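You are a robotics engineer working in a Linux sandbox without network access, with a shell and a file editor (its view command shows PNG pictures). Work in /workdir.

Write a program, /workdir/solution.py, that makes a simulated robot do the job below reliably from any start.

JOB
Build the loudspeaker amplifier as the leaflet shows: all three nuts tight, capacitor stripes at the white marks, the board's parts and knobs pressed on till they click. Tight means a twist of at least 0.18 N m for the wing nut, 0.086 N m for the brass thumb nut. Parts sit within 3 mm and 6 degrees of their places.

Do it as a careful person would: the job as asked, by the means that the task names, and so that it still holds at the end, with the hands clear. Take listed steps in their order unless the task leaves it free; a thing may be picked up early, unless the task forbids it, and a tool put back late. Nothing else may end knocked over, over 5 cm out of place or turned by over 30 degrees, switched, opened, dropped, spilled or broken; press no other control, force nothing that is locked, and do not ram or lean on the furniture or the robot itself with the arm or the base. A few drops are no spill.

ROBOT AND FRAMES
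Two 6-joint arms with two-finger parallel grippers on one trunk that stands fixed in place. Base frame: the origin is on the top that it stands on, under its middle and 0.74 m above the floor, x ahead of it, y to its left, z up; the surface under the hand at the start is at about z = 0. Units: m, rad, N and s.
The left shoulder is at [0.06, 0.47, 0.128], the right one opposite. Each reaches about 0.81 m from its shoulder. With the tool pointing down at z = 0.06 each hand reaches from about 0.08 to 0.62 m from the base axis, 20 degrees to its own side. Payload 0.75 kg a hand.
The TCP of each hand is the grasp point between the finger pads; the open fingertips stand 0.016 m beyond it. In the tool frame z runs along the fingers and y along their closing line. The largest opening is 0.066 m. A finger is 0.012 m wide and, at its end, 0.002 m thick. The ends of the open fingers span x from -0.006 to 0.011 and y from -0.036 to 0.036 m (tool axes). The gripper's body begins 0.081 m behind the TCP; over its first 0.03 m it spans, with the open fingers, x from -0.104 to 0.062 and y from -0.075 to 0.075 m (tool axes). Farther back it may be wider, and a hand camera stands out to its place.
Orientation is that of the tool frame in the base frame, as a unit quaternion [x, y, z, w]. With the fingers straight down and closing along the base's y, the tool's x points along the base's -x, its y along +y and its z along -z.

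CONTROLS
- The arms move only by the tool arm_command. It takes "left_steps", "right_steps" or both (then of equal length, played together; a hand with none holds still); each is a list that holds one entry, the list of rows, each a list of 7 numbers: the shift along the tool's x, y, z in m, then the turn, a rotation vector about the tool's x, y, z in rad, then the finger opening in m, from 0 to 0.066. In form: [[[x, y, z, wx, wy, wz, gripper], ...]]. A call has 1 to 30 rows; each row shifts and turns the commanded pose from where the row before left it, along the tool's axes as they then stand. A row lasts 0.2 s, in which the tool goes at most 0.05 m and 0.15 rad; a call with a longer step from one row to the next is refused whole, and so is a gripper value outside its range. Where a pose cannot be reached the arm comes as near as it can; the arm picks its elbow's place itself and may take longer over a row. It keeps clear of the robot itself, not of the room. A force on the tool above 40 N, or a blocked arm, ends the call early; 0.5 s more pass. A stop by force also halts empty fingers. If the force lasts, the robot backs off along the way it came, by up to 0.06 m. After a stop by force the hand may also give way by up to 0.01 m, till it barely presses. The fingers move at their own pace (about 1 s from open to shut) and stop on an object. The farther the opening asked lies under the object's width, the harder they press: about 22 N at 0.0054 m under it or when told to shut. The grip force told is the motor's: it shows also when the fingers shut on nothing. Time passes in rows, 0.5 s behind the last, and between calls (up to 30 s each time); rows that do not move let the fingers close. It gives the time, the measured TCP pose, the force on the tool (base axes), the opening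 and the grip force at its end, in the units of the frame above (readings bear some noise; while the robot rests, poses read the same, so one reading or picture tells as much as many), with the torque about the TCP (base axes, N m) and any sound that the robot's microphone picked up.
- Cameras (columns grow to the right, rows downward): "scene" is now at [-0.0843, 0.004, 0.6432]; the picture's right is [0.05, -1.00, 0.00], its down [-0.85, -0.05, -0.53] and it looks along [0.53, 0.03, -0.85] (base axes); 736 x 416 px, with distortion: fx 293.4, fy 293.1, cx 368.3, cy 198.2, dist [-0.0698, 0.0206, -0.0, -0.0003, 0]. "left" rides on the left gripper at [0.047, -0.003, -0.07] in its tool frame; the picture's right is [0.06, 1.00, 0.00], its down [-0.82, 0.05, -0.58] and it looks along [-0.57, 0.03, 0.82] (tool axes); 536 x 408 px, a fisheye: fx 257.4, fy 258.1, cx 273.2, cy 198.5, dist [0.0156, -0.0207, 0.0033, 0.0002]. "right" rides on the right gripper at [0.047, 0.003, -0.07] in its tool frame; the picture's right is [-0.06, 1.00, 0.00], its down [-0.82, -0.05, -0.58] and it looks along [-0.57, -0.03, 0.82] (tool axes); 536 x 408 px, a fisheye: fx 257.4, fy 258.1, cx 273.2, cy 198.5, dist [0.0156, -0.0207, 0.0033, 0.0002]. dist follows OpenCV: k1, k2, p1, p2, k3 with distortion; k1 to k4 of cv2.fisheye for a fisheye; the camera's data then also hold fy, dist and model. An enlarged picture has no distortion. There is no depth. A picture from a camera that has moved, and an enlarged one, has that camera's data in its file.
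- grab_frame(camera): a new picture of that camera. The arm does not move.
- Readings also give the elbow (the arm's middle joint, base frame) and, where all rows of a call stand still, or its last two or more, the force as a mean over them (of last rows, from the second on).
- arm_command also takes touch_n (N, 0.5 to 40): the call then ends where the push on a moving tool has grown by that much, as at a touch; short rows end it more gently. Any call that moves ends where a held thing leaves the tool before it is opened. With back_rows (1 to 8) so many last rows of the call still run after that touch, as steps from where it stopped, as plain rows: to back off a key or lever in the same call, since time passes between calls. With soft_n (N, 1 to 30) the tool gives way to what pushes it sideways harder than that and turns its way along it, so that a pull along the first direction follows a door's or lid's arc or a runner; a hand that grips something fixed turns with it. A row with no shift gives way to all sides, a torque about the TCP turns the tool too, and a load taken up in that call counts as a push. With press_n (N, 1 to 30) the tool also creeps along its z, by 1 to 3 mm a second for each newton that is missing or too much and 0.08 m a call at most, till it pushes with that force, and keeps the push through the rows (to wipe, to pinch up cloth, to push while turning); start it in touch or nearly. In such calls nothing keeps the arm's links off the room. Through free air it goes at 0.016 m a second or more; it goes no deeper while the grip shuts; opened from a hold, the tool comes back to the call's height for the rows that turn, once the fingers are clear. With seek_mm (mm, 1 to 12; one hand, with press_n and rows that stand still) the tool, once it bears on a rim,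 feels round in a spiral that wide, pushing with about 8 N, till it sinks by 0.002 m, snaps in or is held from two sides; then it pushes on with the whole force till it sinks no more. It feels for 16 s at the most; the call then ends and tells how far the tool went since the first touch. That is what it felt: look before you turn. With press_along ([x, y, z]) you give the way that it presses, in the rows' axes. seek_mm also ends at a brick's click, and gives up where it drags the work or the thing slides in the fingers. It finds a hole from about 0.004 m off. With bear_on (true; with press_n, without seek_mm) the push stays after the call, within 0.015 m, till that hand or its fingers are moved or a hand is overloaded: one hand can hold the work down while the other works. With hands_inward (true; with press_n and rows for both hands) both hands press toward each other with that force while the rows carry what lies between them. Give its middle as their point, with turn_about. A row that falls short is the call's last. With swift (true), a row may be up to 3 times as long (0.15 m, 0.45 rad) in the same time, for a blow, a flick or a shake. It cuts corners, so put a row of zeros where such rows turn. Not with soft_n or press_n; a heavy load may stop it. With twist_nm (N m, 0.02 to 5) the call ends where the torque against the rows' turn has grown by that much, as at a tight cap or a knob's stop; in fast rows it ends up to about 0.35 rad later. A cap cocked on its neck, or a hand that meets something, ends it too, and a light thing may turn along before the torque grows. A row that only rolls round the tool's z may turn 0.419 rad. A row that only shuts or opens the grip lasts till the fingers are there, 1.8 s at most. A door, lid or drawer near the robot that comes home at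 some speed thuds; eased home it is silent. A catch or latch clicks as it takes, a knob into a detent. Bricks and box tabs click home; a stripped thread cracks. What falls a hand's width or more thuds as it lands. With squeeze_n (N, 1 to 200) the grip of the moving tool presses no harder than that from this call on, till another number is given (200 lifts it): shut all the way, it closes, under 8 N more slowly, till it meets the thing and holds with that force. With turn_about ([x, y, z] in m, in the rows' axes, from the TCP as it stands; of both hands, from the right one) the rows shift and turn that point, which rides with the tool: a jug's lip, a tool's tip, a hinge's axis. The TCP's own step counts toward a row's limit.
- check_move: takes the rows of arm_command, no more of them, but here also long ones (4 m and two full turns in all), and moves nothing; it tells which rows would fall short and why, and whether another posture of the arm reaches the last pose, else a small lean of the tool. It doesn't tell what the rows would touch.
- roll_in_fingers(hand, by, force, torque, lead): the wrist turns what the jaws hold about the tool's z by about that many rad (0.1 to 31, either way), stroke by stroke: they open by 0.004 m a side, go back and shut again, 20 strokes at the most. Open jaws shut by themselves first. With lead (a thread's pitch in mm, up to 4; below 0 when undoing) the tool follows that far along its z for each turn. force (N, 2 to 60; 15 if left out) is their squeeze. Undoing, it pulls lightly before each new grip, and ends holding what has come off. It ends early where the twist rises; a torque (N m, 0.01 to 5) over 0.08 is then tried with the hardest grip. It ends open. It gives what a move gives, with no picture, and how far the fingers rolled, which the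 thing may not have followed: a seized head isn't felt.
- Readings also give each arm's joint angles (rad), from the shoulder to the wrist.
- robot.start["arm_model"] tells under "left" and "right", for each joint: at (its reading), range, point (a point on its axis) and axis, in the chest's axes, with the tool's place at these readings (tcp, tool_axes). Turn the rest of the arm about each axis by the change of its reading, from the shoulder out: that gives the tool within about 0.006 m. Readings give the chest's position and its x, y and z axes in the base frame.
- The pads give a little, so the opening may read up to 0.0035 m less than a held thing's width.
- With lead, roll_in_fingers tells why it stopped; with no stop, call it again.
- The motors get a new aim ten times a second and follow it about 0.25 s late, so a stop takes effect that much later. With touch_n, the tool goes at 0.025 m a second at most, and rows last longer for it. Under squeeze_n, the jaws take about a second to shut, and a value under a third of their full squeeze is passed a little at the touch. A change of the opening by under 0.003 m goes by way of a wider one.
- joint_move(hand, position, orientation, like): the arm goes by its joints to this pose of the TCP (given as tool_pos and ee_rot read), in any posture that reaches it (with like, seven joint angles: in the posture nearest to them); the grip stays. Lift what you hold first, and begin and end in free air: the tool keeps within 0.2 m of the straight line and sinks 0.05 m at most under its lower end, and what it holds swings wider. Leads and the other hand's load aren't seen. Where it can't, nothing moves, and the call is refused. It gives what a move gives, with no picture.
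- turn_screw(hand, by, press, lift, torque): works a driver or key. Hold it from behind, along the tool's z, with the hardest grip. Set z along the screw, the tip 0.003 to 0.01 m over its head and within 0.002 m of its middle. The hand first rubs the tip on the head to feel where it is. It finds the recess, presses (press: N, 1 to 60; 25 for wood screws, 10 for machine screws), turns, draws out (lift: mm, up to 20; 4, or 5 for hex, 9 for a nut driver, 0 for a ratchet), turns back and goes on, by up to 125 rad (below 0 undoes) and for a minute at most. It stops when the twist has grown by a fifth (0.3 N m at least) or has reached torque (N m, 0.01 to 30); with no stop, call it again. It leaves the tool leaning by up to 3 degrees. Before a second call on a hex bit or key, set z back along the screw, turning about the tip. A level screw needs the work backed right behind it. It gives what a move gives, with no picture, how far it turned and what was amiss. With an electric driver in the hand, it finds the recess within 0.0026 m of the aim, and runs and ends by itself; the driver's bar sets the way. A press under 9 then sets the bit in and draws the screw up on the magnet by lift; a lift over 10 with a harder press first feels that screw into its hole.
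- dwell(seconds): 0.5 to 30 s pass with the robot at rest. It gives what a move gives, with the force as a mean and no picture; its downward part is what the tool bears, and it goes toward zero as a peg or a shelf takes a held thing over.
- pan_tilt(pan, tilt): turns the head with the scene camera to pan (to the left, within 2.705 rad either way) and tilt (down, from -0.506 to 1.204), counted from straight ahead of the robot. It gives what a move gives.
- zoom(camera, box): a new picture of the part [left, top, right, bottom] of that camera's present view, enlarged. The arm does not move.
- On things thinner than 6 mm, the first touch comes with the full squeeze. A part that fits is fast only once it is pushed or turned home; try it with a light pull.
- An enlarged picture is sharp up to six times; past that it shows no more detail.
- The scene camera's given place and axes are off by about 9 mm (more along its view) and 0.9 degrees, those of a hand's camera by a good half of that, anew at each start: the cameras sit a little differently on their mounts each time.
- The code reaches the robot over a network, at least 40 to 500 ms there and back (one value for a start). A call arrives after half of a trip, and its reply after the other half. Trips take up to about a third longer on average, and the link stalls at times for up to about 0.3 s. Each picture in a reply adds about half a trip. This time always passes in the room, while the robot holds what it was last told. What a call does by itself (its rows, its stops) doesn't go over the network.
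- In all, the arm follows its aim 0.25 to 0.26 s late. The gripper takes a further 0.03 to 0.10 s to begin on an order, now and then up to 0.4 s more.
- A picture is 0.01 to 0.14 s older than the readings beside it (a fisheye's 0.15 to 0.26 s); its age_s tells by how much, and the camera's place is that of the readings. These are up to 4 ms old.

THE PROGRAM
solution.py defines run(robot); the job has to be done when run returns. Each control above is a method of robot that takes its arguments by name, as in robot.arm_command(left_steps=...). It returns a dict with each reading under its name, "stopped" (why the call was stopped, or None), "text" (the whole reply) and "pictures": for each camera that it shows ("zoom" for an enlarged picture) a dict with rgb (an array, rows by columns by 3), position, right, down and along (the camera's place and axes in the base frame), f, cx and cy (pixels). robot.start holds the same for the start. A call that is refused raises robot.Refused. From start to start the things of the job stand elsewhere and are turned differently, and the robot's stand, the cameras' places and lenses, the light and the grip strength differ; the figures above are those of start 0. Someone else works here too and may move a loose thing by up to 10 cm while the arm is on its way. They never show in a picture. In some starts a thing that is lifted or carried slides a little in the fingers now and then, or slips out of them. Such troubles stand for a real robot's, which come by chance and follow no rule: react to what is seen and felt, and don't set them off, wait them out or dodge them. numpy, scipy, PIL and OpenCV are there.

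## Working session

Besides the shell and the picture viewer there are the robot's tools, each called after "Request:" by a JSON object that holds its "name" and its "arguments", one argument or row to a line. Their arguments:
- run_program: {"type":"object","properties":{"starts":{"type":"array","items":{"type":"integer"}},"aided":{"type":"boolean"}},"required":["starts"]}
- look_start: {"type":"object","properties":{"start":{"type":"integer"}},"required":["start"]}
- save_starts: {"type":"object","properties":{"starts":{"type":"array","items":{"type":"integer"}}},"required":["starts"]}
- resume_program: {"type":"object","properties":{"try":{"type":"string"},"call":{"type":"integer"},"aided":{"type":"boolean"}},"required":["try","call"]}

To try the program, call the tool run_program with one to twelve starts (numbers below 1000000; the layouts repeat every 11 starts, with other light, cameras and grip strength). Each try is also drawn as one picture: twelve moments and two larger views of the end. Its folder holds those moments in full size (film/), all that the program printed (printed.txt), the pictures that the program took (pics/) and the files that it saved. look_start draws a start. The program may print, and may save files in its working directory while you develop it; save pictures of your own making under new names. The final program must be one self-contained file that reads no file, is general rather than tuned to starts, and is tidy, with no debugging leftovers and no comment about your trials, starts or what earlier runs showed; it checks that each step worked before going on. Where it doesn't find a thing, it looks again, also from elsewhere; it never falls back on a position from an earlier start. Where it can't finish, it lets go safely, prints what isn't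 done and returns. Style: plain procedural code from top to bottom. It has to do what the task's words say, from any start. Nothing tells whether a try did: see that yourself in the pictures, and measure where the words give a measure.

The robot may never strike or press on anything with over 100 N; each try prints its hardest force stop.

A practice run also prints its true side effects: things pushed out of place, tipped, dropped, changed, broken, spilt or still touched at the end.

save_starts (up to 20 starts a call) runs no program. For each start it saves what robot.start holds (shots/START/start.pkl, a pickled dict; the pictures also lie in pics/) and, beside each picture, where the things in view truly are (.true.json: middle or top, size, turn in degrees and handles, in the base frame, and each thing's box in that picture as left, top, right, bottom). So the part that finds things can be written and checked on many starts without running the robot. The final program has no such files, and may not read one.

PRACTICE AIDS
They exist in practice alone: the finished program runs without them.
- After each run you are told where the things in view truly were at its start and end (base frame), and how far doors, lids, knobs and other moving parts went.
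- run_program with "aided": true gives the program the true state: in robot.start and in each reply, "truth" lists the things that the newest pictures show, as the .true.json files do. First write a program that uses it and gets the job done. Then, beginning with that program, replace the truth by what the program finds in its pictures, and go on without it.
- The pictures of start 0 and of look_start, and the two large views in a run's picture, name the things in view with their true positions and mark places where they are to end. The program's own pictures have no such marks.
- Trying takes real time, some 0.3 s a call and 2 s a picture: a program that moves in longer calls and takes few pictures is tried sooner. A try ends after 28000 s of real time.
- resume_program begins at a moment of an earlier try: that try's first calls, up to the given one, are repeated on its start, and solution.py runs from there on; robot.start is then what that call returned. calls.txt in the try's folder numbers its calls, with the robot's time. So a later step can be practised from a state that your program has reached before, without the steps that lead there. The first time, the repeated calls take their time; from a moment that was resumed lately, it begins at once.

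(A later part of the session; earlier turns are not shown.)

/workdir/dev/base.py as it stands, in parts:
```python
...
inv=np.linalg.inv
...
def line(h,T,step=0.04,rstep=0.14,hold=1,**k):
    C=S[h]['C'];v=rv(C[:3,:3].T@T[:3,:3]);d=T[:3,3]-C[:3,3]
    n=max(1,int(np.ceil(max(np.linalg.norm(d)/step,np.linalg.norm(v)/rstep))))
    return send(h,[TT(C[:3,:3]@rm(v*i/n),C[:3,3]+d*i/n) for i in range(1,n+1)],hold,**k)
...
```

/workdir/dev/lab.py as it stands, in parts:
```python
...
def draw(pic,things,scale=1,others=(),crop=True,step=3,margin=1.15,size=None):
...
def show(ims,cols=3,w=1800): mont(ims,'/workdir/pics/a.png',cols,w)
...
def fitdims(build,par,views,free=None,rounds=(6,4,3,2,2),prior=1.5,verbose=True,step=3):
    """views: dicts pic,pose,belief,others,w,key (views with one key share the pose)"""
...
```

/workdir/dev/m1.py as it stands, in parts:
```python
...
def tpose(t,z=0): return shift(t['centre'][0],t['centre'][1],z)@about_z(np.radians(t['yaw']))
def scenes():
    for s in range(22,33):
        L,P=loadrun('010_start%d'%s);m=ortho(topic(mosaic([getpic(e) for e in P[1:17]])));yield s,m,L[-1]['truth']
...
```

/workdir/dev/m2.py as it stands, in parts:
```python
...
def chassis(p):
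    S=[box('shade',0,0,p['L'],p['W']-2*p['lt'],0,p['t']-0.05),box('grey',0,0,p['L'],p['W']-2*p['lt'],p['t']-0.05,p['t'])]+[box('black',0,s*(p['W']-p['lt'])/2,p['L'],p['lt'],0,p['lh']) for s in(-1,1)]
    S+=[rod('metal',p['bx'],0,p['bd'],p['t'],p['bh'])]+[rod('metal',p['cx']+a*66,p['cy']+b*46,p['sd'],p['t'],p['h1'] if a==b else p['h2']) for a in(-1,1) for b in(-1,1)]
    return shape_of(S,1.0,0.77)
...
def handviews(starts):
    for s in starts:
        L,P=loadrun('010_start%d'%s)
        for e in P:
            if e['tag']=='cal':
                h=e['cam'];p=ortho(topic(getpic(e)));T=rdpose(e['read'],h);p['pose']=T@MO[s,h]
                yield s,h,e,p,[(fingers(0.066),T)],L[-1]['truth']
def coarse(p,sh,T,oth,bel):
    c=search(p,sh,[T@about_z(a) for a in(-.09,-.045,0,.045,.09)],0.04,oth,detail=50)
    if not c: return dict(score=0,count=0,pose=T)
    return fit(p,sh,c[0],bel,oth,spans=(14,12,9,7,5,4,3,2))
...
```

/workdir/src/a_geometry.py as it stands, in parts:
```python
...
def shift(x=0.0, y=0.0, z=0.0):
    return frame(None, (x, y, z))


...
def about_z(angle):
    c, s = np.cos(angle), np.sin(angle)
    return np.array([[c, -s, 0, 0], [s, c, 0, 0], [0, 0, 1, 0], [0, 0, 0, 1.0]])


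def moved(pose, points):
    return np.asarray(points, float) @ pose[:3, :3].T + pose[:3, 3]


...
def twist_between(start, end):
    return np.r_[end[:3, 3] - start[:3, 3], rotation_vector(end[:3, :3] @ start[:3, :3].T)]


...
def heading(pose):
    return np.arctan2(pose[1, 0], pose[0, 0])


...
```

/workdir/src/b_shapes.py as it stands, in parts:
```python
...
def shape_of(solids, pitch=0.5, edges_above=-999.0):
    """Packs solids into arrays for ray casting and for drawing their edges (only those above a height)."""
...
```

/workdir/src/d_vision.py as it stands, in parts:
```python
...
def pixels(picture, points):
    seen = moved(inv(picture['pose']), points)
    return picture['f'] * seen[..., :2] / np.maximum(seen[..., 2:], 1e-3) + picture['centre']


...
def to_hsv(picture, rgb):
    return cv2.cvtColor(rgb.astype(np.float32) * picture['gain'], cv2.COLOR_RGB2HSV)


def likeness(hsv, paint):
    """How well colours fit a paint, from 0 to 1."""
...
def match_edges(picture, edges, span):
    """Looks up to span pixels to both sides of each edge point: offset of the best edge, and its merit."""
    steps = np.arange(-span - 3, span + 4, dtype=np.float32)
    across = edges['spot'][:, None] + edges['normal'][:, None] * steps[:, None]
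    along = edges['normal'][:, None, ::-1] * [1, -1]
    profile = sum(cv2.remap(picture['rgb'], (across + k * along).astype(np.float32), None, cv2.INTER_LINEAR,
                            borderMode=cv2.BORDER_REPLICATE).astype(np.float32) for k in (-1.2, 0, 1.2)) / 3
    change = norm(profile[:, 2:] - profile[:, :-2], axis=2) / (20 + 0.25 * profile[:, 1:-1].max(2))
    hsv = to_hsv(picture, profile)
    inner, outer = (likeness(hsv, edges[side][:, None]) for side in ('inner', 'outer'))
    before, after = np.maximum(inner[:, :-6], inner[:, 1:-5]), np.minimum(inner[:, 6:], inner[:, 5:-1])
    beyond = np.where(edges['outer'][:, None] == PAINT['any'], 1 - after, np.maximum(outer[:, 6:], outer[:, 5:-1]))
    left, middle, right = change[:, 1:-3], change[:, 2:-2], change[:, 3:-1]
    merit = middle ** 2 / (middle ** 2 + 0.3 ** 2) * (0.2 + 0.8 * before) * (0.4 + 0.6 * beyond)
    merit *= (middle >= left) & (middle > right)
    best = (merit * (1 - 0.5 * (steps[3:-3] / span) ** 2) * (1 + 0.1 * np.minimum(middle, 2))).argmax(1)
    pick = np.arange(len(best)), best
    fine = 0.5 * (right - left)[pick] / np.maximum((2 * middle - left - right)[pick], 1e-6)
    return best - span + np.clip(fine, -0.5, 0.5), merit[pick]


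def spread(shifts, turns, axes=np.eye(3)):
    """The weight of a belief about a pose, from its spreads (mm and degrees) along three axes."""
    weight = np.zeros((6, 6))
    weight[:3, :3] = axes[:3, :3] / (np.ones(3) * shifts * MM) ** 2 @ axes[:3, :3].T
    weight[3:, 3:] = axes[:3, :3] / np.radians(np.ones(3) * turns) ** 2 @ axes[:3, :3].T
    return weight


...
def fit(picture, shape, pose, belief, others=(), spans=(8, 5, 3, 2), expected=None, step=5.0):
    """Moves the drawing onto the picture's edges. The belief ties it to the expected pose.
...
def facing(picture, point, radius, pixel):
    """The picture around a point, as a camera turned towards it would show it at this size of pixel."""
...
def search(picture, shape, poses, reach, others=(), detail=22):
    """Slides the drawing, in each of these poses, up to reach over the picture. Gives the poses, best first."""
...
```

View /workdir/pics/a.png

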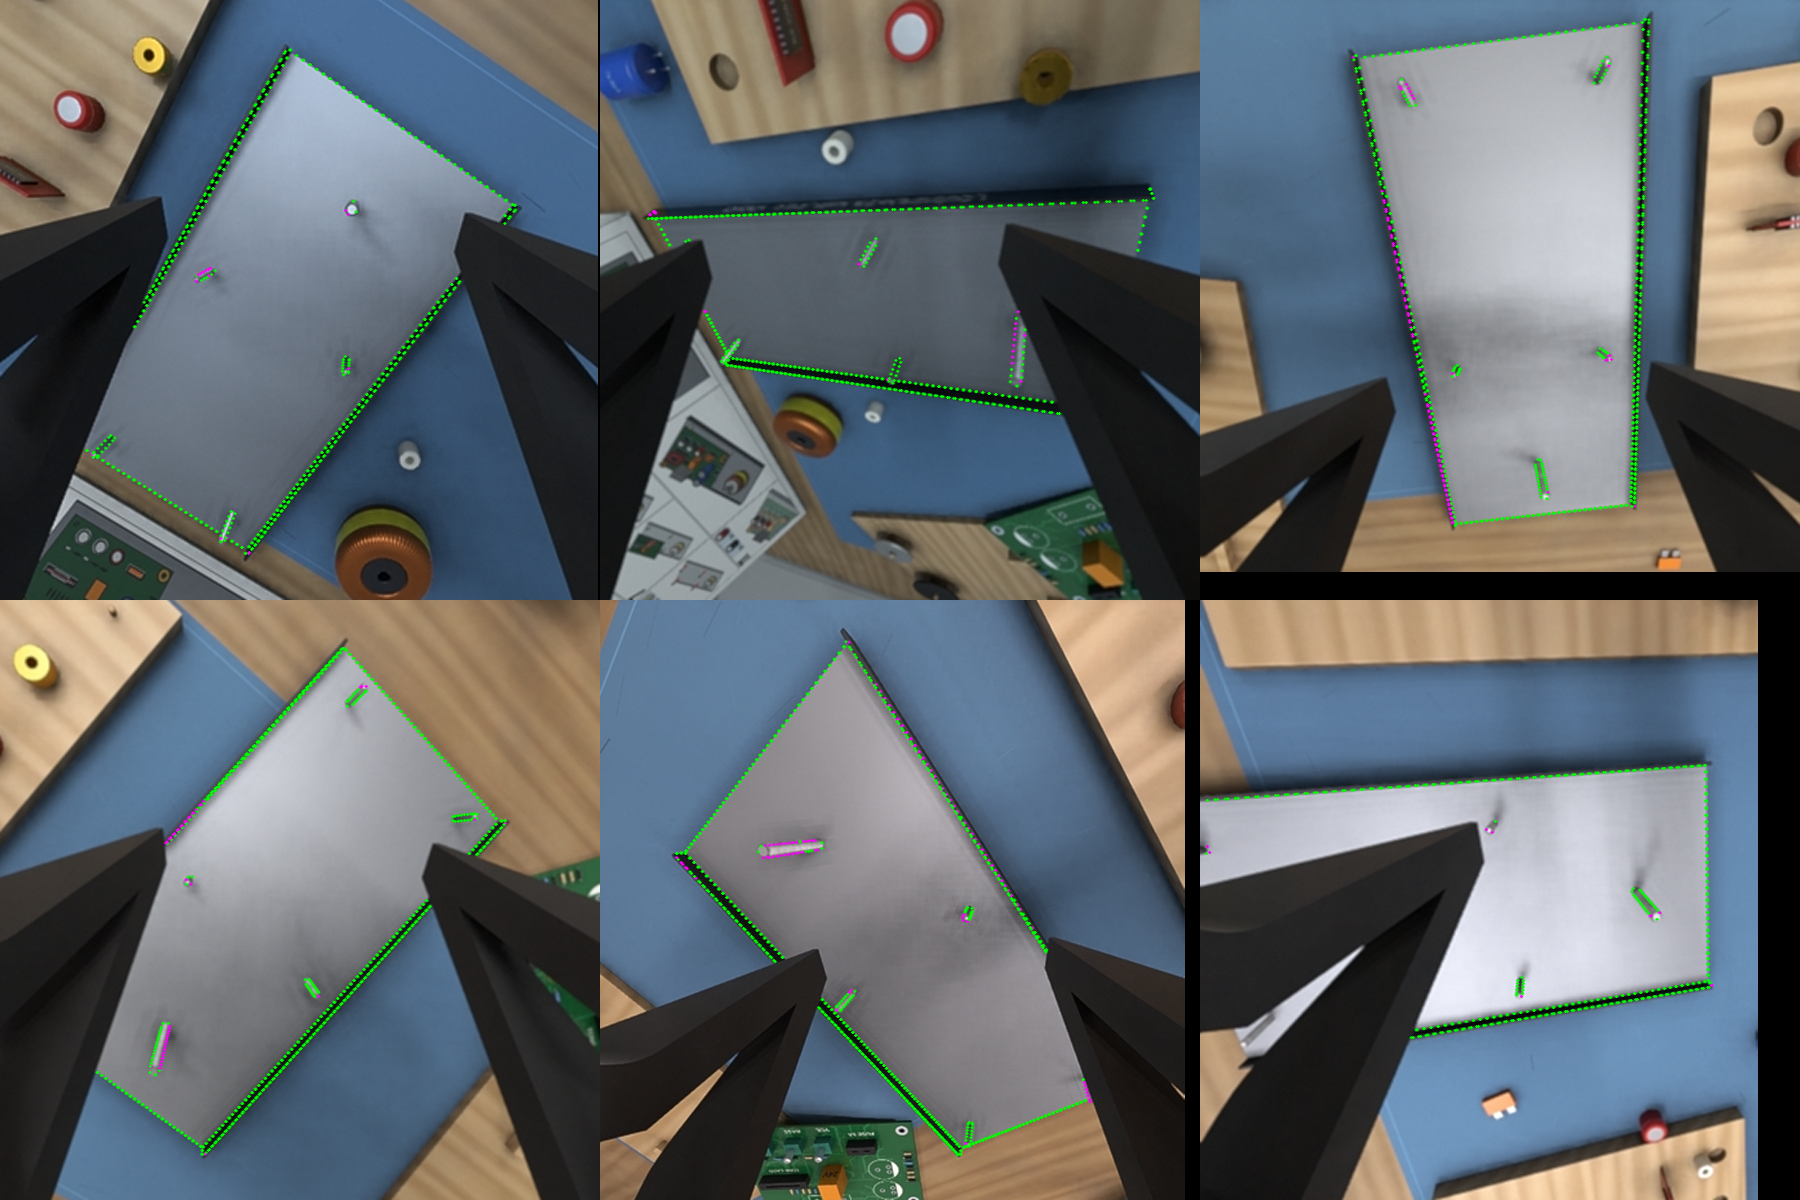

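```bash
cd /workdir && cat > dev/m3.py <<'E'
import sys;A=sys.argv[1:];sys.argv=sys.argv[:1];exec(open('dev/m2.py').read())
pc=dict(L=270,W=136.3,lt=0.05,t=4,lh=12,bx=-90,bh=53,cx=50,cy=0,h1=28,h2=23,bd=5.5,sd=3.6)
def board(p):
    S=[box('green',0,0,p['L'],p['W'],-p['t'],0)]
    def ring(x,y,D,d): return [rod('grey',x,y,D,0,0.04),rod('shade',x,y,d,0,0.06)]
    for a in(-1,1):
        S+=ring(a*66,46,p['D1'],p['d1'])+ring(a*66,-46,p['D1'],p['d1'])+ring(p['hx']+a*12.7,p['hy'],p['D2'],p['d2'])
    for y in(p['c1'],p['c2']):
        S+=[rod('white',p['cx'],y,p['So'],0,0.01),rod('green',p['cx'],y,p['Si'],0,0.02),box('white',p['cx']-10.6,y,4.2,14,0,0.03)]
        for dx,dy in((p['pa'],0),(-p['pb'],p['pc']),(-p['pb'],-p['pc'])): S+=ring(p['cx']+dx,y+dy,p['D3'],p['d3'])
    S+=[box('orange',p['rx'],p['ry'],p['rl'],p['rw'],0,p['rh']),box('black',p['kx'],p['ky'],p['kl'],p['kw'],0,p['kh']),box('black',p['fx'],p['fy'],p['fl'],p['fw'],0,p['fh'])]
    for x in(-1,0,1):
        X=p['px']+x*p['pp'];S+=[box('teal',X,p['py'],p['pl'],p['pw'],0,p['ph']),rod('metal',X,p['py'],p['sd'],p['ph'],p['sh'])]
    return shape_of(S,0.7)
pb=dict(L=150,W=110,t=2,D1=10,d1=5,D2=5.2,d2=3.2,D3=4.5,d3=2.4,hx=12,hy=42,cx=-44,c1=30,c2=1,So=27,Si=25.8,pa=5,pb=5,pc=3.3,rx=-2,ry=2,rl=16,rw=22,rh=20,kx=44,ky=6,kl=42,kw=9,kh=9,fx=-32,fy=-34,fl=24,fw=9,fh=8,px=24,pp=25,py=-38,pl=13,pw=12,ph=7,sd=6,sh=19)
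if A==['go']:
    V=[];sh=board(pb);sc=[]
    for s,h,e,p,oth,tr in handviews([23,29,31,32]):
        if h=='right': continue
        T=tpose([t for t in tr if 'board' in t['name']][0],0.02);r=coarse(p,sh,T,oth,spread(15,4));sc.append(r['score'])
        if r['score']>0.45 and r['count']>250: V.append(dict(pic=p,pose=r['pose'],belief=spread(15,4),others=oth))
    print(np.round(sc,2),len(V))
    for s,m,tr in scenes():
        if s not in(23,29,31,32): continue
        T=tpose([t for t in tr if 'board' in t['name']][0],0.02);r=coarse(m,sh,T,[],spread(15,2));print(r['score']);
        sp=pixels(m,r['pose'][:3,3]).astype(int);o=np.maximum(sp-400,0);m=dict(m,rgb=m['rgb'][o[1]:o[1]+800,o[0]:o[0]+800].copy(),centre=m['centre']-o)
        V.append(dict(pic=m,pose=r['pose'],belief=spread(15,2)))
    pb=fitdims(board,pb,V,rounds=(4,3,3,2,2,2),prior=2)
    pickle.dump((pb,V),open('dev/boardviews.pkl','wb'))
    V.sort(key=lambda v:-v['pic']['f']/norm(v['pic']['pose'][:3,3]-v['pose'][:3,3]))
    show([draw(v['pic'],[(board(pb),v['pose'])],size=900,step=3,others=v.get('others',()),margin=1.03) for v in (V[0],V[5])],2)
E
python3 dev/m3.py go
```

```text
[0.69 0.52 0.62 0.66 0.69 0.   0.   0.   0.64 0.83 0.7  0.   0.65 0.69 0.   0.65 0.   0.   0.83 0.75 0.73 0.73 0.51 0.86 0.49 0.62 0.67 0.55 0.67 0.   0.66 0.   0.
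 0.7  0.71 0.33 0.58 0.72 0.46 0.09 0.68 0.7  0.71 0.   0.02 0.69 0.   0.66 0.08 0.56 0.65 0.73 0.74 0.75 0.   0.   0.09 0.49 0.44 0.65 0.72 0.7  0.75 0.  ] 31
0.7035078330524815
0.7350749314675681
0.7245181745849719
0.7508454557099612
L=149.83(0.06) W=109.78(0.05) t=2.03(0.08) D1=10.36(0.04) d1=4.22(0.07) D2=5.83(0.09) d2=2.57(0.12) D3=4.74(0.05) d3=1.99(0.07) hx=12.03(0.05) hy=42.00(0.05) cx=-43.97(0.03) c1=29.94(0.03) c2=0.97(0.03) So=27.03(0.04) Si=24.97(0.05) pa=5.01(0.05) pb=4.91(0.04) pc=3.33(0.04) rx=-2.01(0.04) ry=1.89(0.04) rl=15.63(0.08) rw=21.84(0.08) rh=20.26(0.09) kx=43.92(0.05) ky=6.04(0.03) kl=41.26(0.09) kw=8.53(0.06) kh=8.73(0.10) fx=-32.06(0.05) fy=-33.97(0.04) fl=23.44(0.10) fw=8.53(0.07) fh=8.72(0.11) px=23.92(0.04) pp=24.99(0.03) py=-37.95(0.03) pl=12.62(0.07) pw=11.53(0.06) ph=8.08(0.09) sd=5.61(0.07) sh=18.16(0.10) | score 0.69
```

View /workdir/pics/a.png

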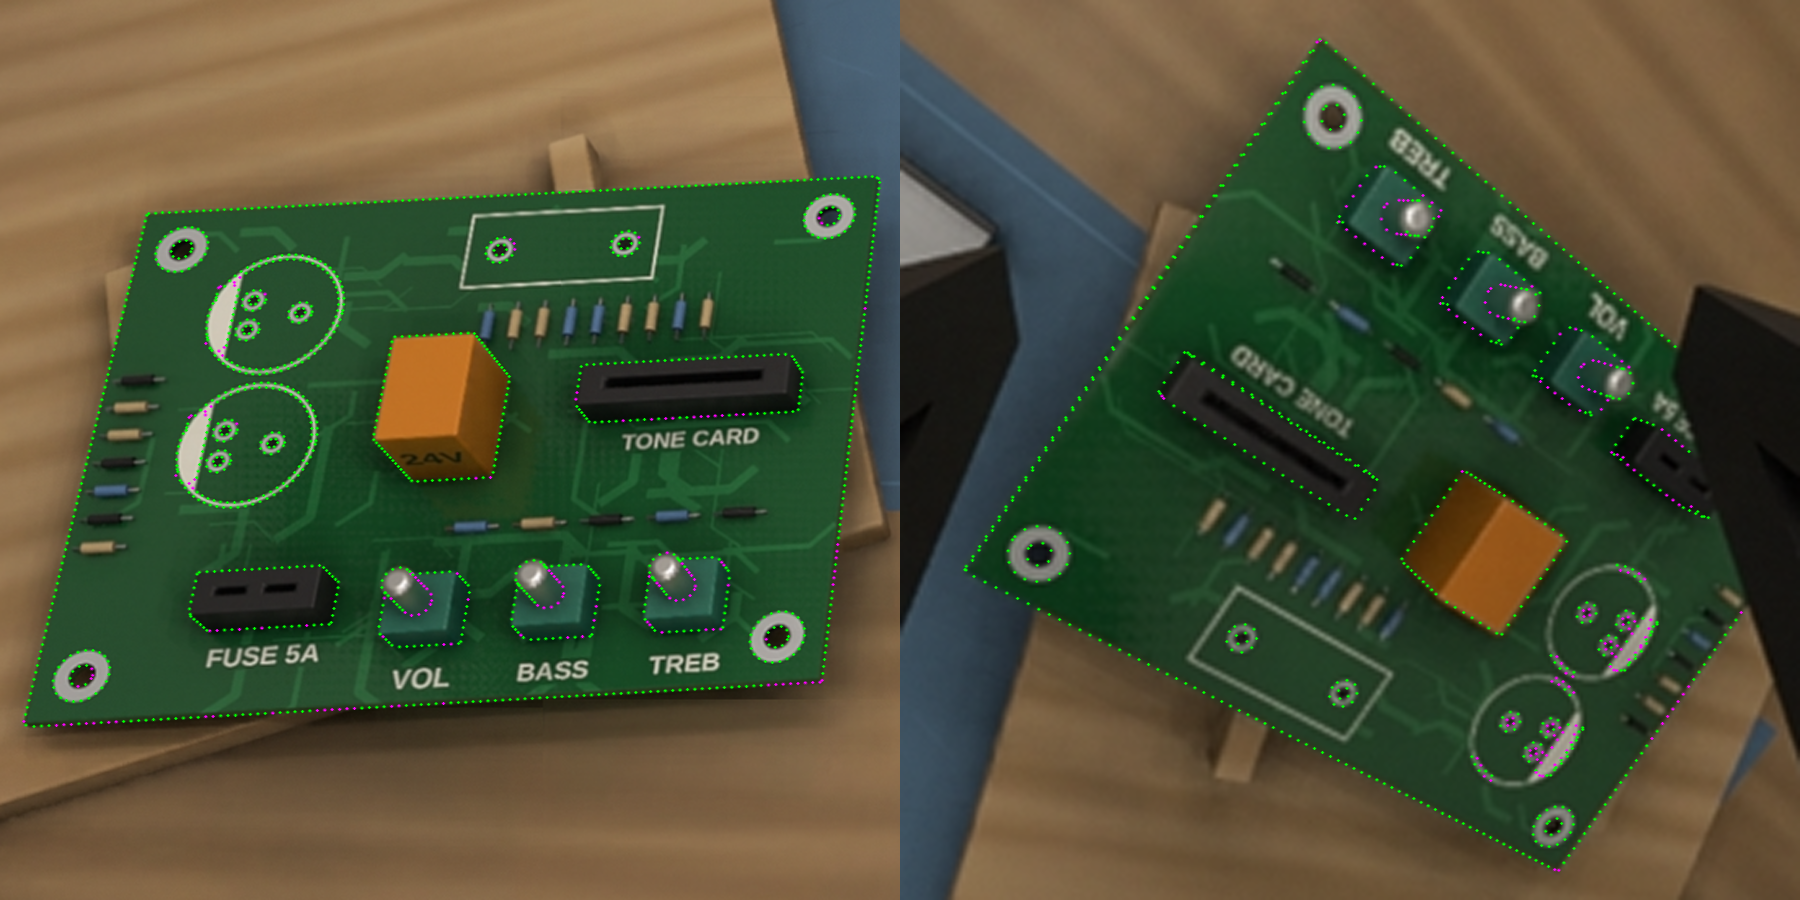

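```bash
cd /workdir && python3 - <<'E'
s=open('src/d_vision.py').read()
s=s.replace("""    change = norm(profile[:, 2:] - profile[:, :-2], axis=2) / (20 + 0.25 * profile[:, 1:-1].max(2))
""","""    light = profile ** GAM
    change = norm(light[:, 2:] - light[:, :-2], axis=2)
    contrast = norm(profile[:, 4:-2] - profile[:, 2:-4], axis=2) / (20 + 0.25 * profile[:, 3:-3].max(2))
""")
s=s.replace("merit = middle ** 2 / (middle ** 2 + 0.3 ** 2) *","merit = contrast ** 2 / (contrast ** 2 + 0.3 ** 2) *").replace("np.minimum(middle, 2)","np.minimum(contrast, 2)")
open('src/d_vision.py','w').write(s)
E
cat > dev/m4.py <<'E'
exec(open('dev/m3.py').read())
for GAM in(1.0,1.5,2.2):
    pb,V=pickle.load(open('dev/boardviews.pkl','rb'));pb.update(D1=10,d1=5,D2=5.2,d2=3.2,D3=4.5,d3=2.4)
    fitdims(board,pb,V,'L W D1 d1 D3 d3 So Si rl rw rh kl kw kh fl fw fh ph sh'.split(),rounds=(2,2,2),prior=2)
E
python3 dev/m4.py
```

```text
L=149.93(0.04) W=109.84(0.04) D1=10.16(0.03) d1=4.59(0.06) D3=4.62(0.05) d3=2.20(0.07) So=26.89(0.04) Si=25.08(0.05) rl=15.51(0.07) rw=21.73(0.08) rh=20.06(0.08) kl=41.35(0.09) kw=8.66(0.06) kh=8.69(0.10) fl=23.53(0.09) fw=8.64(0.07) fh=8.71(0.10) ph=8.00(0.07) sh=17.99(0.09) | score 0.69
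L=150.03(0.04) W=109.91(0.04) D1=10.03(0.03) d1=4.78(0.06) D3=4.54(0.05) d3=2.30(0.07) So=26.80(0.04) Si=25.13(0.05) rl=15.36(0.07) rw=21.61(0.07) rh=19.97(0.07) kl=41.46(0.10) kw=8.78(0.07) kh=8.54(0.10) fl=23.64(0.10) fw=8.76(0.07) fh=8.63(0.10) ph=7.90(0.07) sh=17.77(0.10) | score 0.68
L=150.13(0.04) W=110.05(0.04) D1=9.88(0.04) d1=4.98(0.06) D3=4.45(0.05) d3=2.43(0.07) So=26.69(0.04) Si=25.18(0.05) rl=15.17(0.07) rw=21.42(0.08) rh=19.88(0.08) kl=41.61(0.10) kw=8.85(0.08) kh=8.48(0.10) fl=23.80(0.10) fw=8.87(0.08) fh=8.59(0.10) ph=7.80(0.07) sh=17.53(0.11) | score 0.65
```

```bash
cd /workdir && sed -i 's/profile \*\* GAM/profile ** 1.5/' src/d_vision.py && cat > dev/m5.py <<'E'
exec(open('dev/m3.py').read())
SC={}
for s,m,tr in scenes():
    T=tpose([t for t in tr if 'chassis' in t['name']][0]);sh=chassis(pc)
    T2=search(m,sh,[T],0.035,detail=60)[0]
    r=fit(facing(m,T2[:3,3],0.18,0.0012),sh,T2,spread(10,1),spans=(12,8,6,4));r=fit(m,sh,r['pose'],spread(10,1),spans=(6,4,3,2),expected=T)
    print(s,'%.2f'%r['score'],twist_between(T,r['pose'])*([1000]*3+[57.3]*3))
    SC[s]=T@inv(r['pose'])@m['pose']
    if s in(31,26):
        m['pose']=SC[s]
        t=[t for t in tr if ('card' if s==31 else 'pad') in t['name']][0]
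        F=tpose(t,0.014 if s==31 else 0.008)@about_z(np.pi/2)
        xs,ys=((np.arange(100,-200,-1/3),np.arange(100,-180,-1/3)) if s==31 else (np.arange(60,-300,-.4),np.arange(90,-200,-.4)))
        X,Y=np.meshgrid(xs,ys,indexing='ij')
        im=cv2.remap(m['rgb'],pixels(m,moved(F,np.stack([X,Y,0*X],-1)*MM)).astype('f'),None,1)[:,:,::-1].copy()
        for i,x in enumerate(xs):
            if abs(x/20-round(x/20))<1e-3: cv2.line(im,(0,i),(12,i),(0,255,255));cv2.putText(im,'%d'%round(x),(14,i+4),0,0.4,(0,255,255))
        for i,x in enumerate(ys):
            if abs(x/20-round(x/20))<1e-3: cv2.line(im,(i,0),(i,12),(0,255,255));cv2.putText(im,'%d'%round(x),(i-10,24),0,0.4,(0,255,255))
        SC['im%d'%s]=im
show([SC.pop('im31'),SC.pop('im26')],2)
pickle.dump(SC,open('dev/scenecal.pkl','wb'))
E
python3 dev/m5.py
```

```text
22 0.66 [-4.359 -8.583  3.201 -0.262 -0.213 -0.18 ]
23 0.74 [-19.695   2.097 -10.97    0.618   0.918  -0.3  ]
24 0.55 [ 3.667  3.374 -1.807  0.03   1.291 -0.63 ]
25 0.82 [ 2.442  7.109 -0.371  0.541  0.204  0.277]
26 0.77 [-0.157  2.876 10.201 -1.061 -0.091  0.771]
27 0.80 [ 2.009 10.476 -0.401  0.015 -0.435  0.395]
28 0.52 [ -8.407 -14.283   0.317  -0.03    1.668  -0.327]
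29 0.78 [15.361  4.139  3.101  0.308 -0.825  0.435]
30 0.77 [ 0.984  0.808  3.527 -0.705 -0.367  0.036]
31 0.79 [  7.96    6.489 -10.298   0.941   0.252  -0.143]
32 0.79 [ 4.442  2.763 30.413  0.105 -0.498  0.068]
```

View /workdir/pics/a.png

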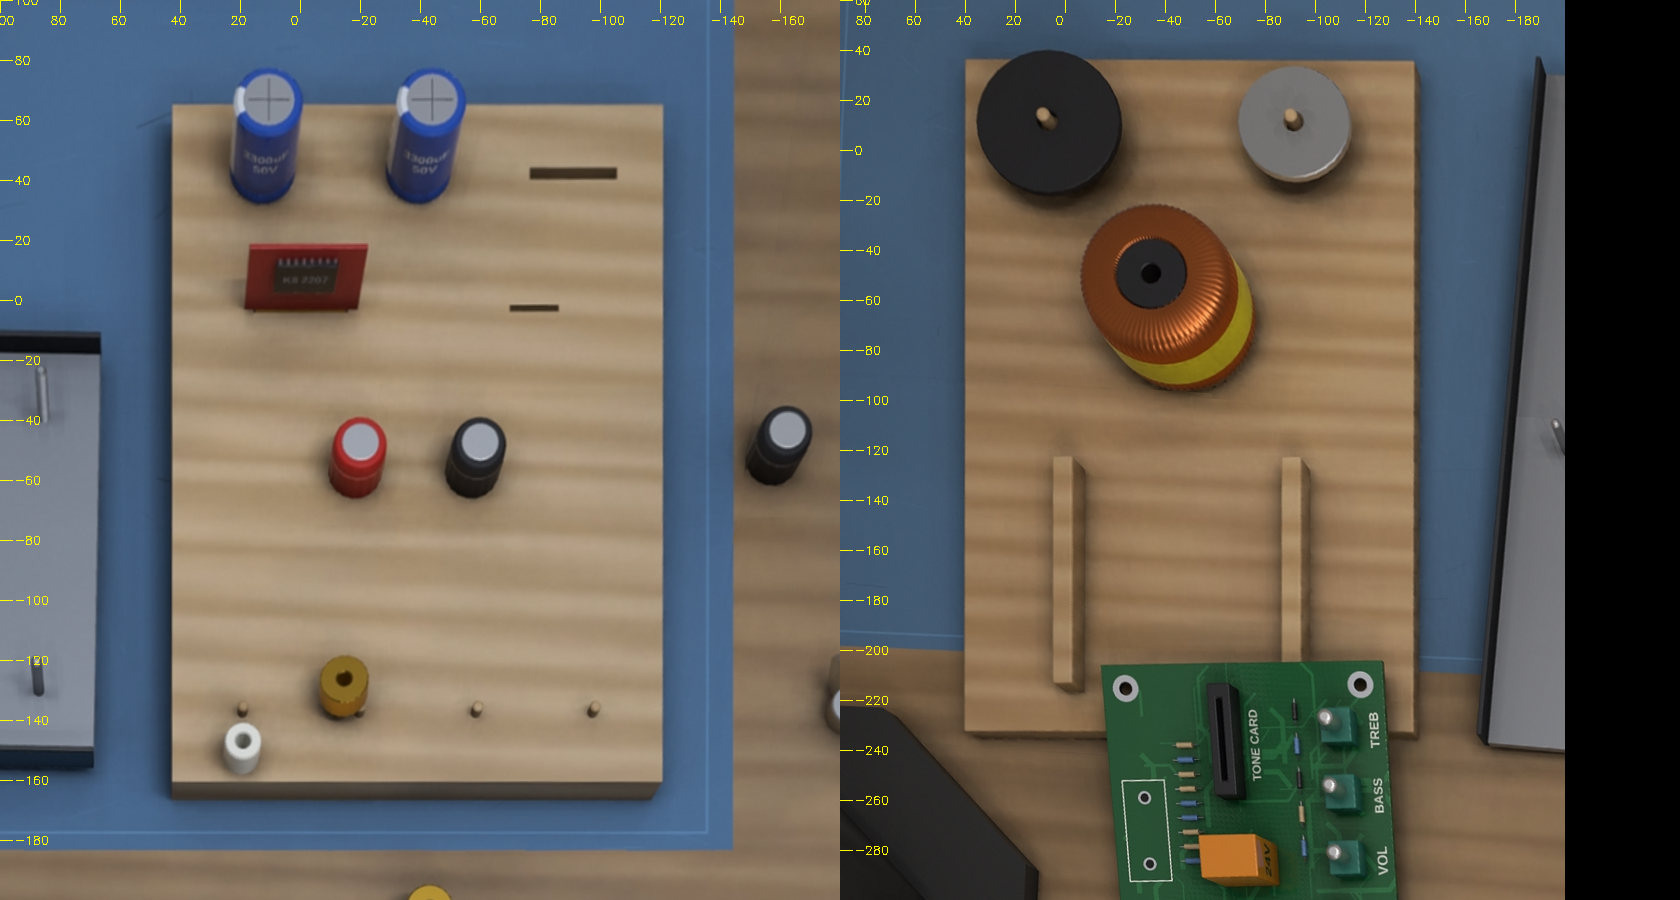

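```bash
cd /workdir && cat > dev/m6.py <<'E'
import sys;B=sys.argv[1:];sys.argv=sys.argv[:1];exec(open('dev/m3.py').read())
SC=pickle.load(open('dev/scenecal.pkl','rb'))
def mv(S,x,y,a):
    T=shift(x*MM,y*MM)@about_z(a/200.);out=[]
    for p,c,r in S: out.append((p,moved(T,c),r))
    return out
def bench(p):
    mat=[box('mat',0,0,p['mL'],p['mW'],-0.1,0)]
    t=p['t'];ch=[box('shade',0,0,270,136,0,t-0.05),box('grey',0,0,270,136,t-0.05,t)]+[box('black',0,s*68.05,270,0.1,0,t+8) for s in(-1,1)]
    rt=[box('any',0,0,p['rL'],p['rW'],0,13.95),box('wood',0,0,p['rL'],p['rW'],13.95,14),box('shade',p['a1'],-p['b1'],p['sw'],p['sl'],14,14.05),box('shade',p['a2'],-p['b2'],p['fw'],p['fl'],14,14.05)]+[rod('shade',p['a1'],y,p['hd'],14,14.05) for y in(0,p['b1'])]
    lt=[box('any',0,0,p['lL'],p['lW'],0,7.95),box('wood',0,0,p['lL'],p['lW'],7.95,8),rod('black',p['px'],p['py'],56,20,23),rod('grey',p['px'],p['dy'],44,20,23)]
    S=mv(mat,p['mx'],p['my'],p['ma'])+mv(ch,p['cx'],p['cy'],p['ca'])+mv(rt,p['rx'],p['ry'],p['ra'])+mv(lt,p['lx'],p['ly'],p['la'])
    s=shape_of(S,2.0);k=(s['point'][:,2]>0.0013)|(s['owner']==0)
    for n in('point','direction','rank','side','owner'): s[n]=s[n][k]
    return s
R=[]
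for s,m,tr in scenes():
    m['pose']=SC[s];g=lambda n:[t for t in tr if n in t['name']][0]
    c=tpose(g('chassis'));r=tpose(g('card'))@about_z(np.pi/2)@shift(-0.045,-0.039);l=tpose(g('pad'))@about_z(np.pi/2)@shift(-0.097,-0.05)
    X,Y=np.meshgrid(np.arange(0.1,0.6,0.002),np.arange(-0.4,0.6,0.002),indexing='ij')
    top=cv2.remap(m['rgb'],pixels(m,np.stack([X,Y,0*X],-1)).astype('f'),None,1);k=cv2.morphologyEx((likeness(to_hsv(m,top),PAINT['mat'])>0.8).astype('u1'),cv2.MORPH_OPEN,np.ones((3,3)))
    n,lab,st,_=cv2.connectedComponentsWithStats(k);k=np.isin(lab,[i for i in range(1,n) if st[i,4]>300])
    x0,x1,y0,y1=X[k].min(),X[k].max(),Y[k].min(),Y[k].max()
    p=dict(mL=(x1-x0)*1e3+2,mW=(y1-y0)*1e3+2,mx=(x0+x1)*500,my=(y0+y1)*500,ma=0,t=4,rL=226,rW=164,a1=91,b1=52,a2=45,b2=39,sw=4,sl=29,fw=2,fl=16,hd=15,lL=270,lW=180,px=97,py=50,dy=-46)
    for n,T in(('c',c),('r',r),('l',l)): p.update({n+'x':T[0,3]*1e3,n+'y':T[1,3]*1e3,n+'a':heading(T)*200})
    V=[dict(pic=m,pose=np.eye(4),belief=spread(10,1))]
    fr=[k for k in p if k not in('cx','cy','ca')]
    p=fitdims(bench,p,V,[k for k in fr if k[0] in'mrl'],rounds=(16,10),prior=4,verbose=False,step=8)
    p=fitdims(bench,p,V,fr,rounds=(8,5,3,2),prior=3,verbose=False,step=6)
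    SC[s]=inv(V[0]['pose'])@m['pose'];R.append(p);print(s,'%.2f'%V[0]['score'],' '.join('%s=%.1f'%(k,p[k]) for k in'mL mW mx my ma t rL rW lL lW'.split()),twist_between(np.eye(4),V[0]['pose'])*([1000]*3+[57.3]*3))
    if s==24: show([draw(m,[(bench(p),V[0]['pose'])],scale=0.8,step=6,margin=1.05)],1)
print(' '.join('%s=%.1f(%.1f)'%(k,np.median([p[k] for p in R]),np.std([p[k] for p in R])) for k in p))
pickle.dump(SC,open('dev/scenecal2.pkl','wb'))
E
python3 dev/m6.py
```

```text
22 0.77 mL=314.6 mW=724.6 mx=346.5 my=57.6 ma=-0.4 t=5.8 rL=225.6 rW=163.8 lL=269.1 lW=179.2 [-1.323 -0.126  2.033  0.03   0.276  0.015]
23 0.80 mL=314.6 mW=724.0 mx=346.4 my=57.1 ma=-0.4 t=5.3 rL=225.5 rW=163.6 lL=268.8 lW=182.8 [-0.041  0.066 -1.475 -0.036 -0.112 -0.018]
24 0.75 mL=314.9 mW=725.0 mx=345.3 my=57.9 ma=1.6 t=5.5 rL=225.7 rW=163.8 lL=269.3 lW=182.1 [  4.541   1.712 -14.919  -0.175  -1.071  -0.127]
25 0.83 mL=314.5 mW=724.1 mx=346.0 my=57.2 ma=-0.9 t=5.3 rL=225.5 rW=163.6 lL=268.9 lW=181.7 [ 0.076 -0.378 -1.796  0.123 -0.07   0.06 ]
26 0.81 mL=314.9 mW=725.4 mx=346.3 my=106.8 ma=-1.7 t=6.1 rL=225.8 rW=163.8 lL=269.1 lW=182.1 [-0.165 -0.187 -1.658  0.182  0.076  0.024]
27 0.73 mL=313.9 mW=724.2 mx=345.8 my=57.5 ma=-1.1 t=4.3 rL=225.1 rW=163.5 lL=272.5 lW=181.7 [-0.381 -0.101  1.112  0.428  0.153  0.001]
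28 0.74 mL=314.8 mW=725.2 mx=346.5 my=57.9 ma=-0.2 t=5.6 rL=225.7 rW=163.8 lL=269.3 lW=182.0 [  4.063   1.751 -15.836  -0.138  -1.324  -0.107]
29 0.75 mL=314.7 mW=724.5 mx=346.5 my=57.3 ma=-0.1 t=5.7 rL=225.6 rW=163.8 lL=269.1 lW=179.3 [-0.025  0.061 -2.011 -0.017 -0.083 -0.011]
30 0.80 mL=315.3 mW=725.5 mx=347.4 my=57.5 ma=0.9 t=6.3 rL=225.9 rW=163.8 lL=269.5 lW=182.1 [-0.2   -0.177 -1.618  0.244  0.11   0.025]
31 0.77 mL=316.3 mW=725.2 mx=347.0 my=158.0 ma=0.1 t=6.0 rL=225.5 rW=163.5 lL=269.8 lW=183.3 [-0.699  0.581 -0.94  -0.243 -0.06  -0.129]
32 0.75 mL=314.6 mW=723.9 mx=346.3 my=57.2 ma=-0.0 t=5.5 rL=225.5 rW=163.7 lL=269.0 lW=181.8 [-0.011  0.027 -1.909  0.009 -0.084 -0.004]
mL=314.7(0.6) mW=724.6(0.6) mx=346.4(0.5) my=57.5(30.9) ma=-0.2(0.9) t=5.6(0.5) rL=225.6(0.2) rW=163.8(0.1) a1=89.9(0.1) b1=52.0(0.6) a2=44.9(0.1) b2=38.9(0.1) sw=4.0(0.1) sl=29.2(1.1) fw=2.3(0.0) fl=16.4(0.1) hd=15.6(2.0) lL=269.1(1.0) lW=182.0(1.2) px=97.9(0.6) py=49.2(0.6) dy=-47.0(0.6) cx=289.0(38.9) cy=57.0(43.5) ca=-10.5(331.7) rx=318.4(8.0) ry=-194.7(30.1) ra=-0.1(4.3) lx=324.2(33.6) ly=310.3(46.9) la=-0.6(36.4)
```

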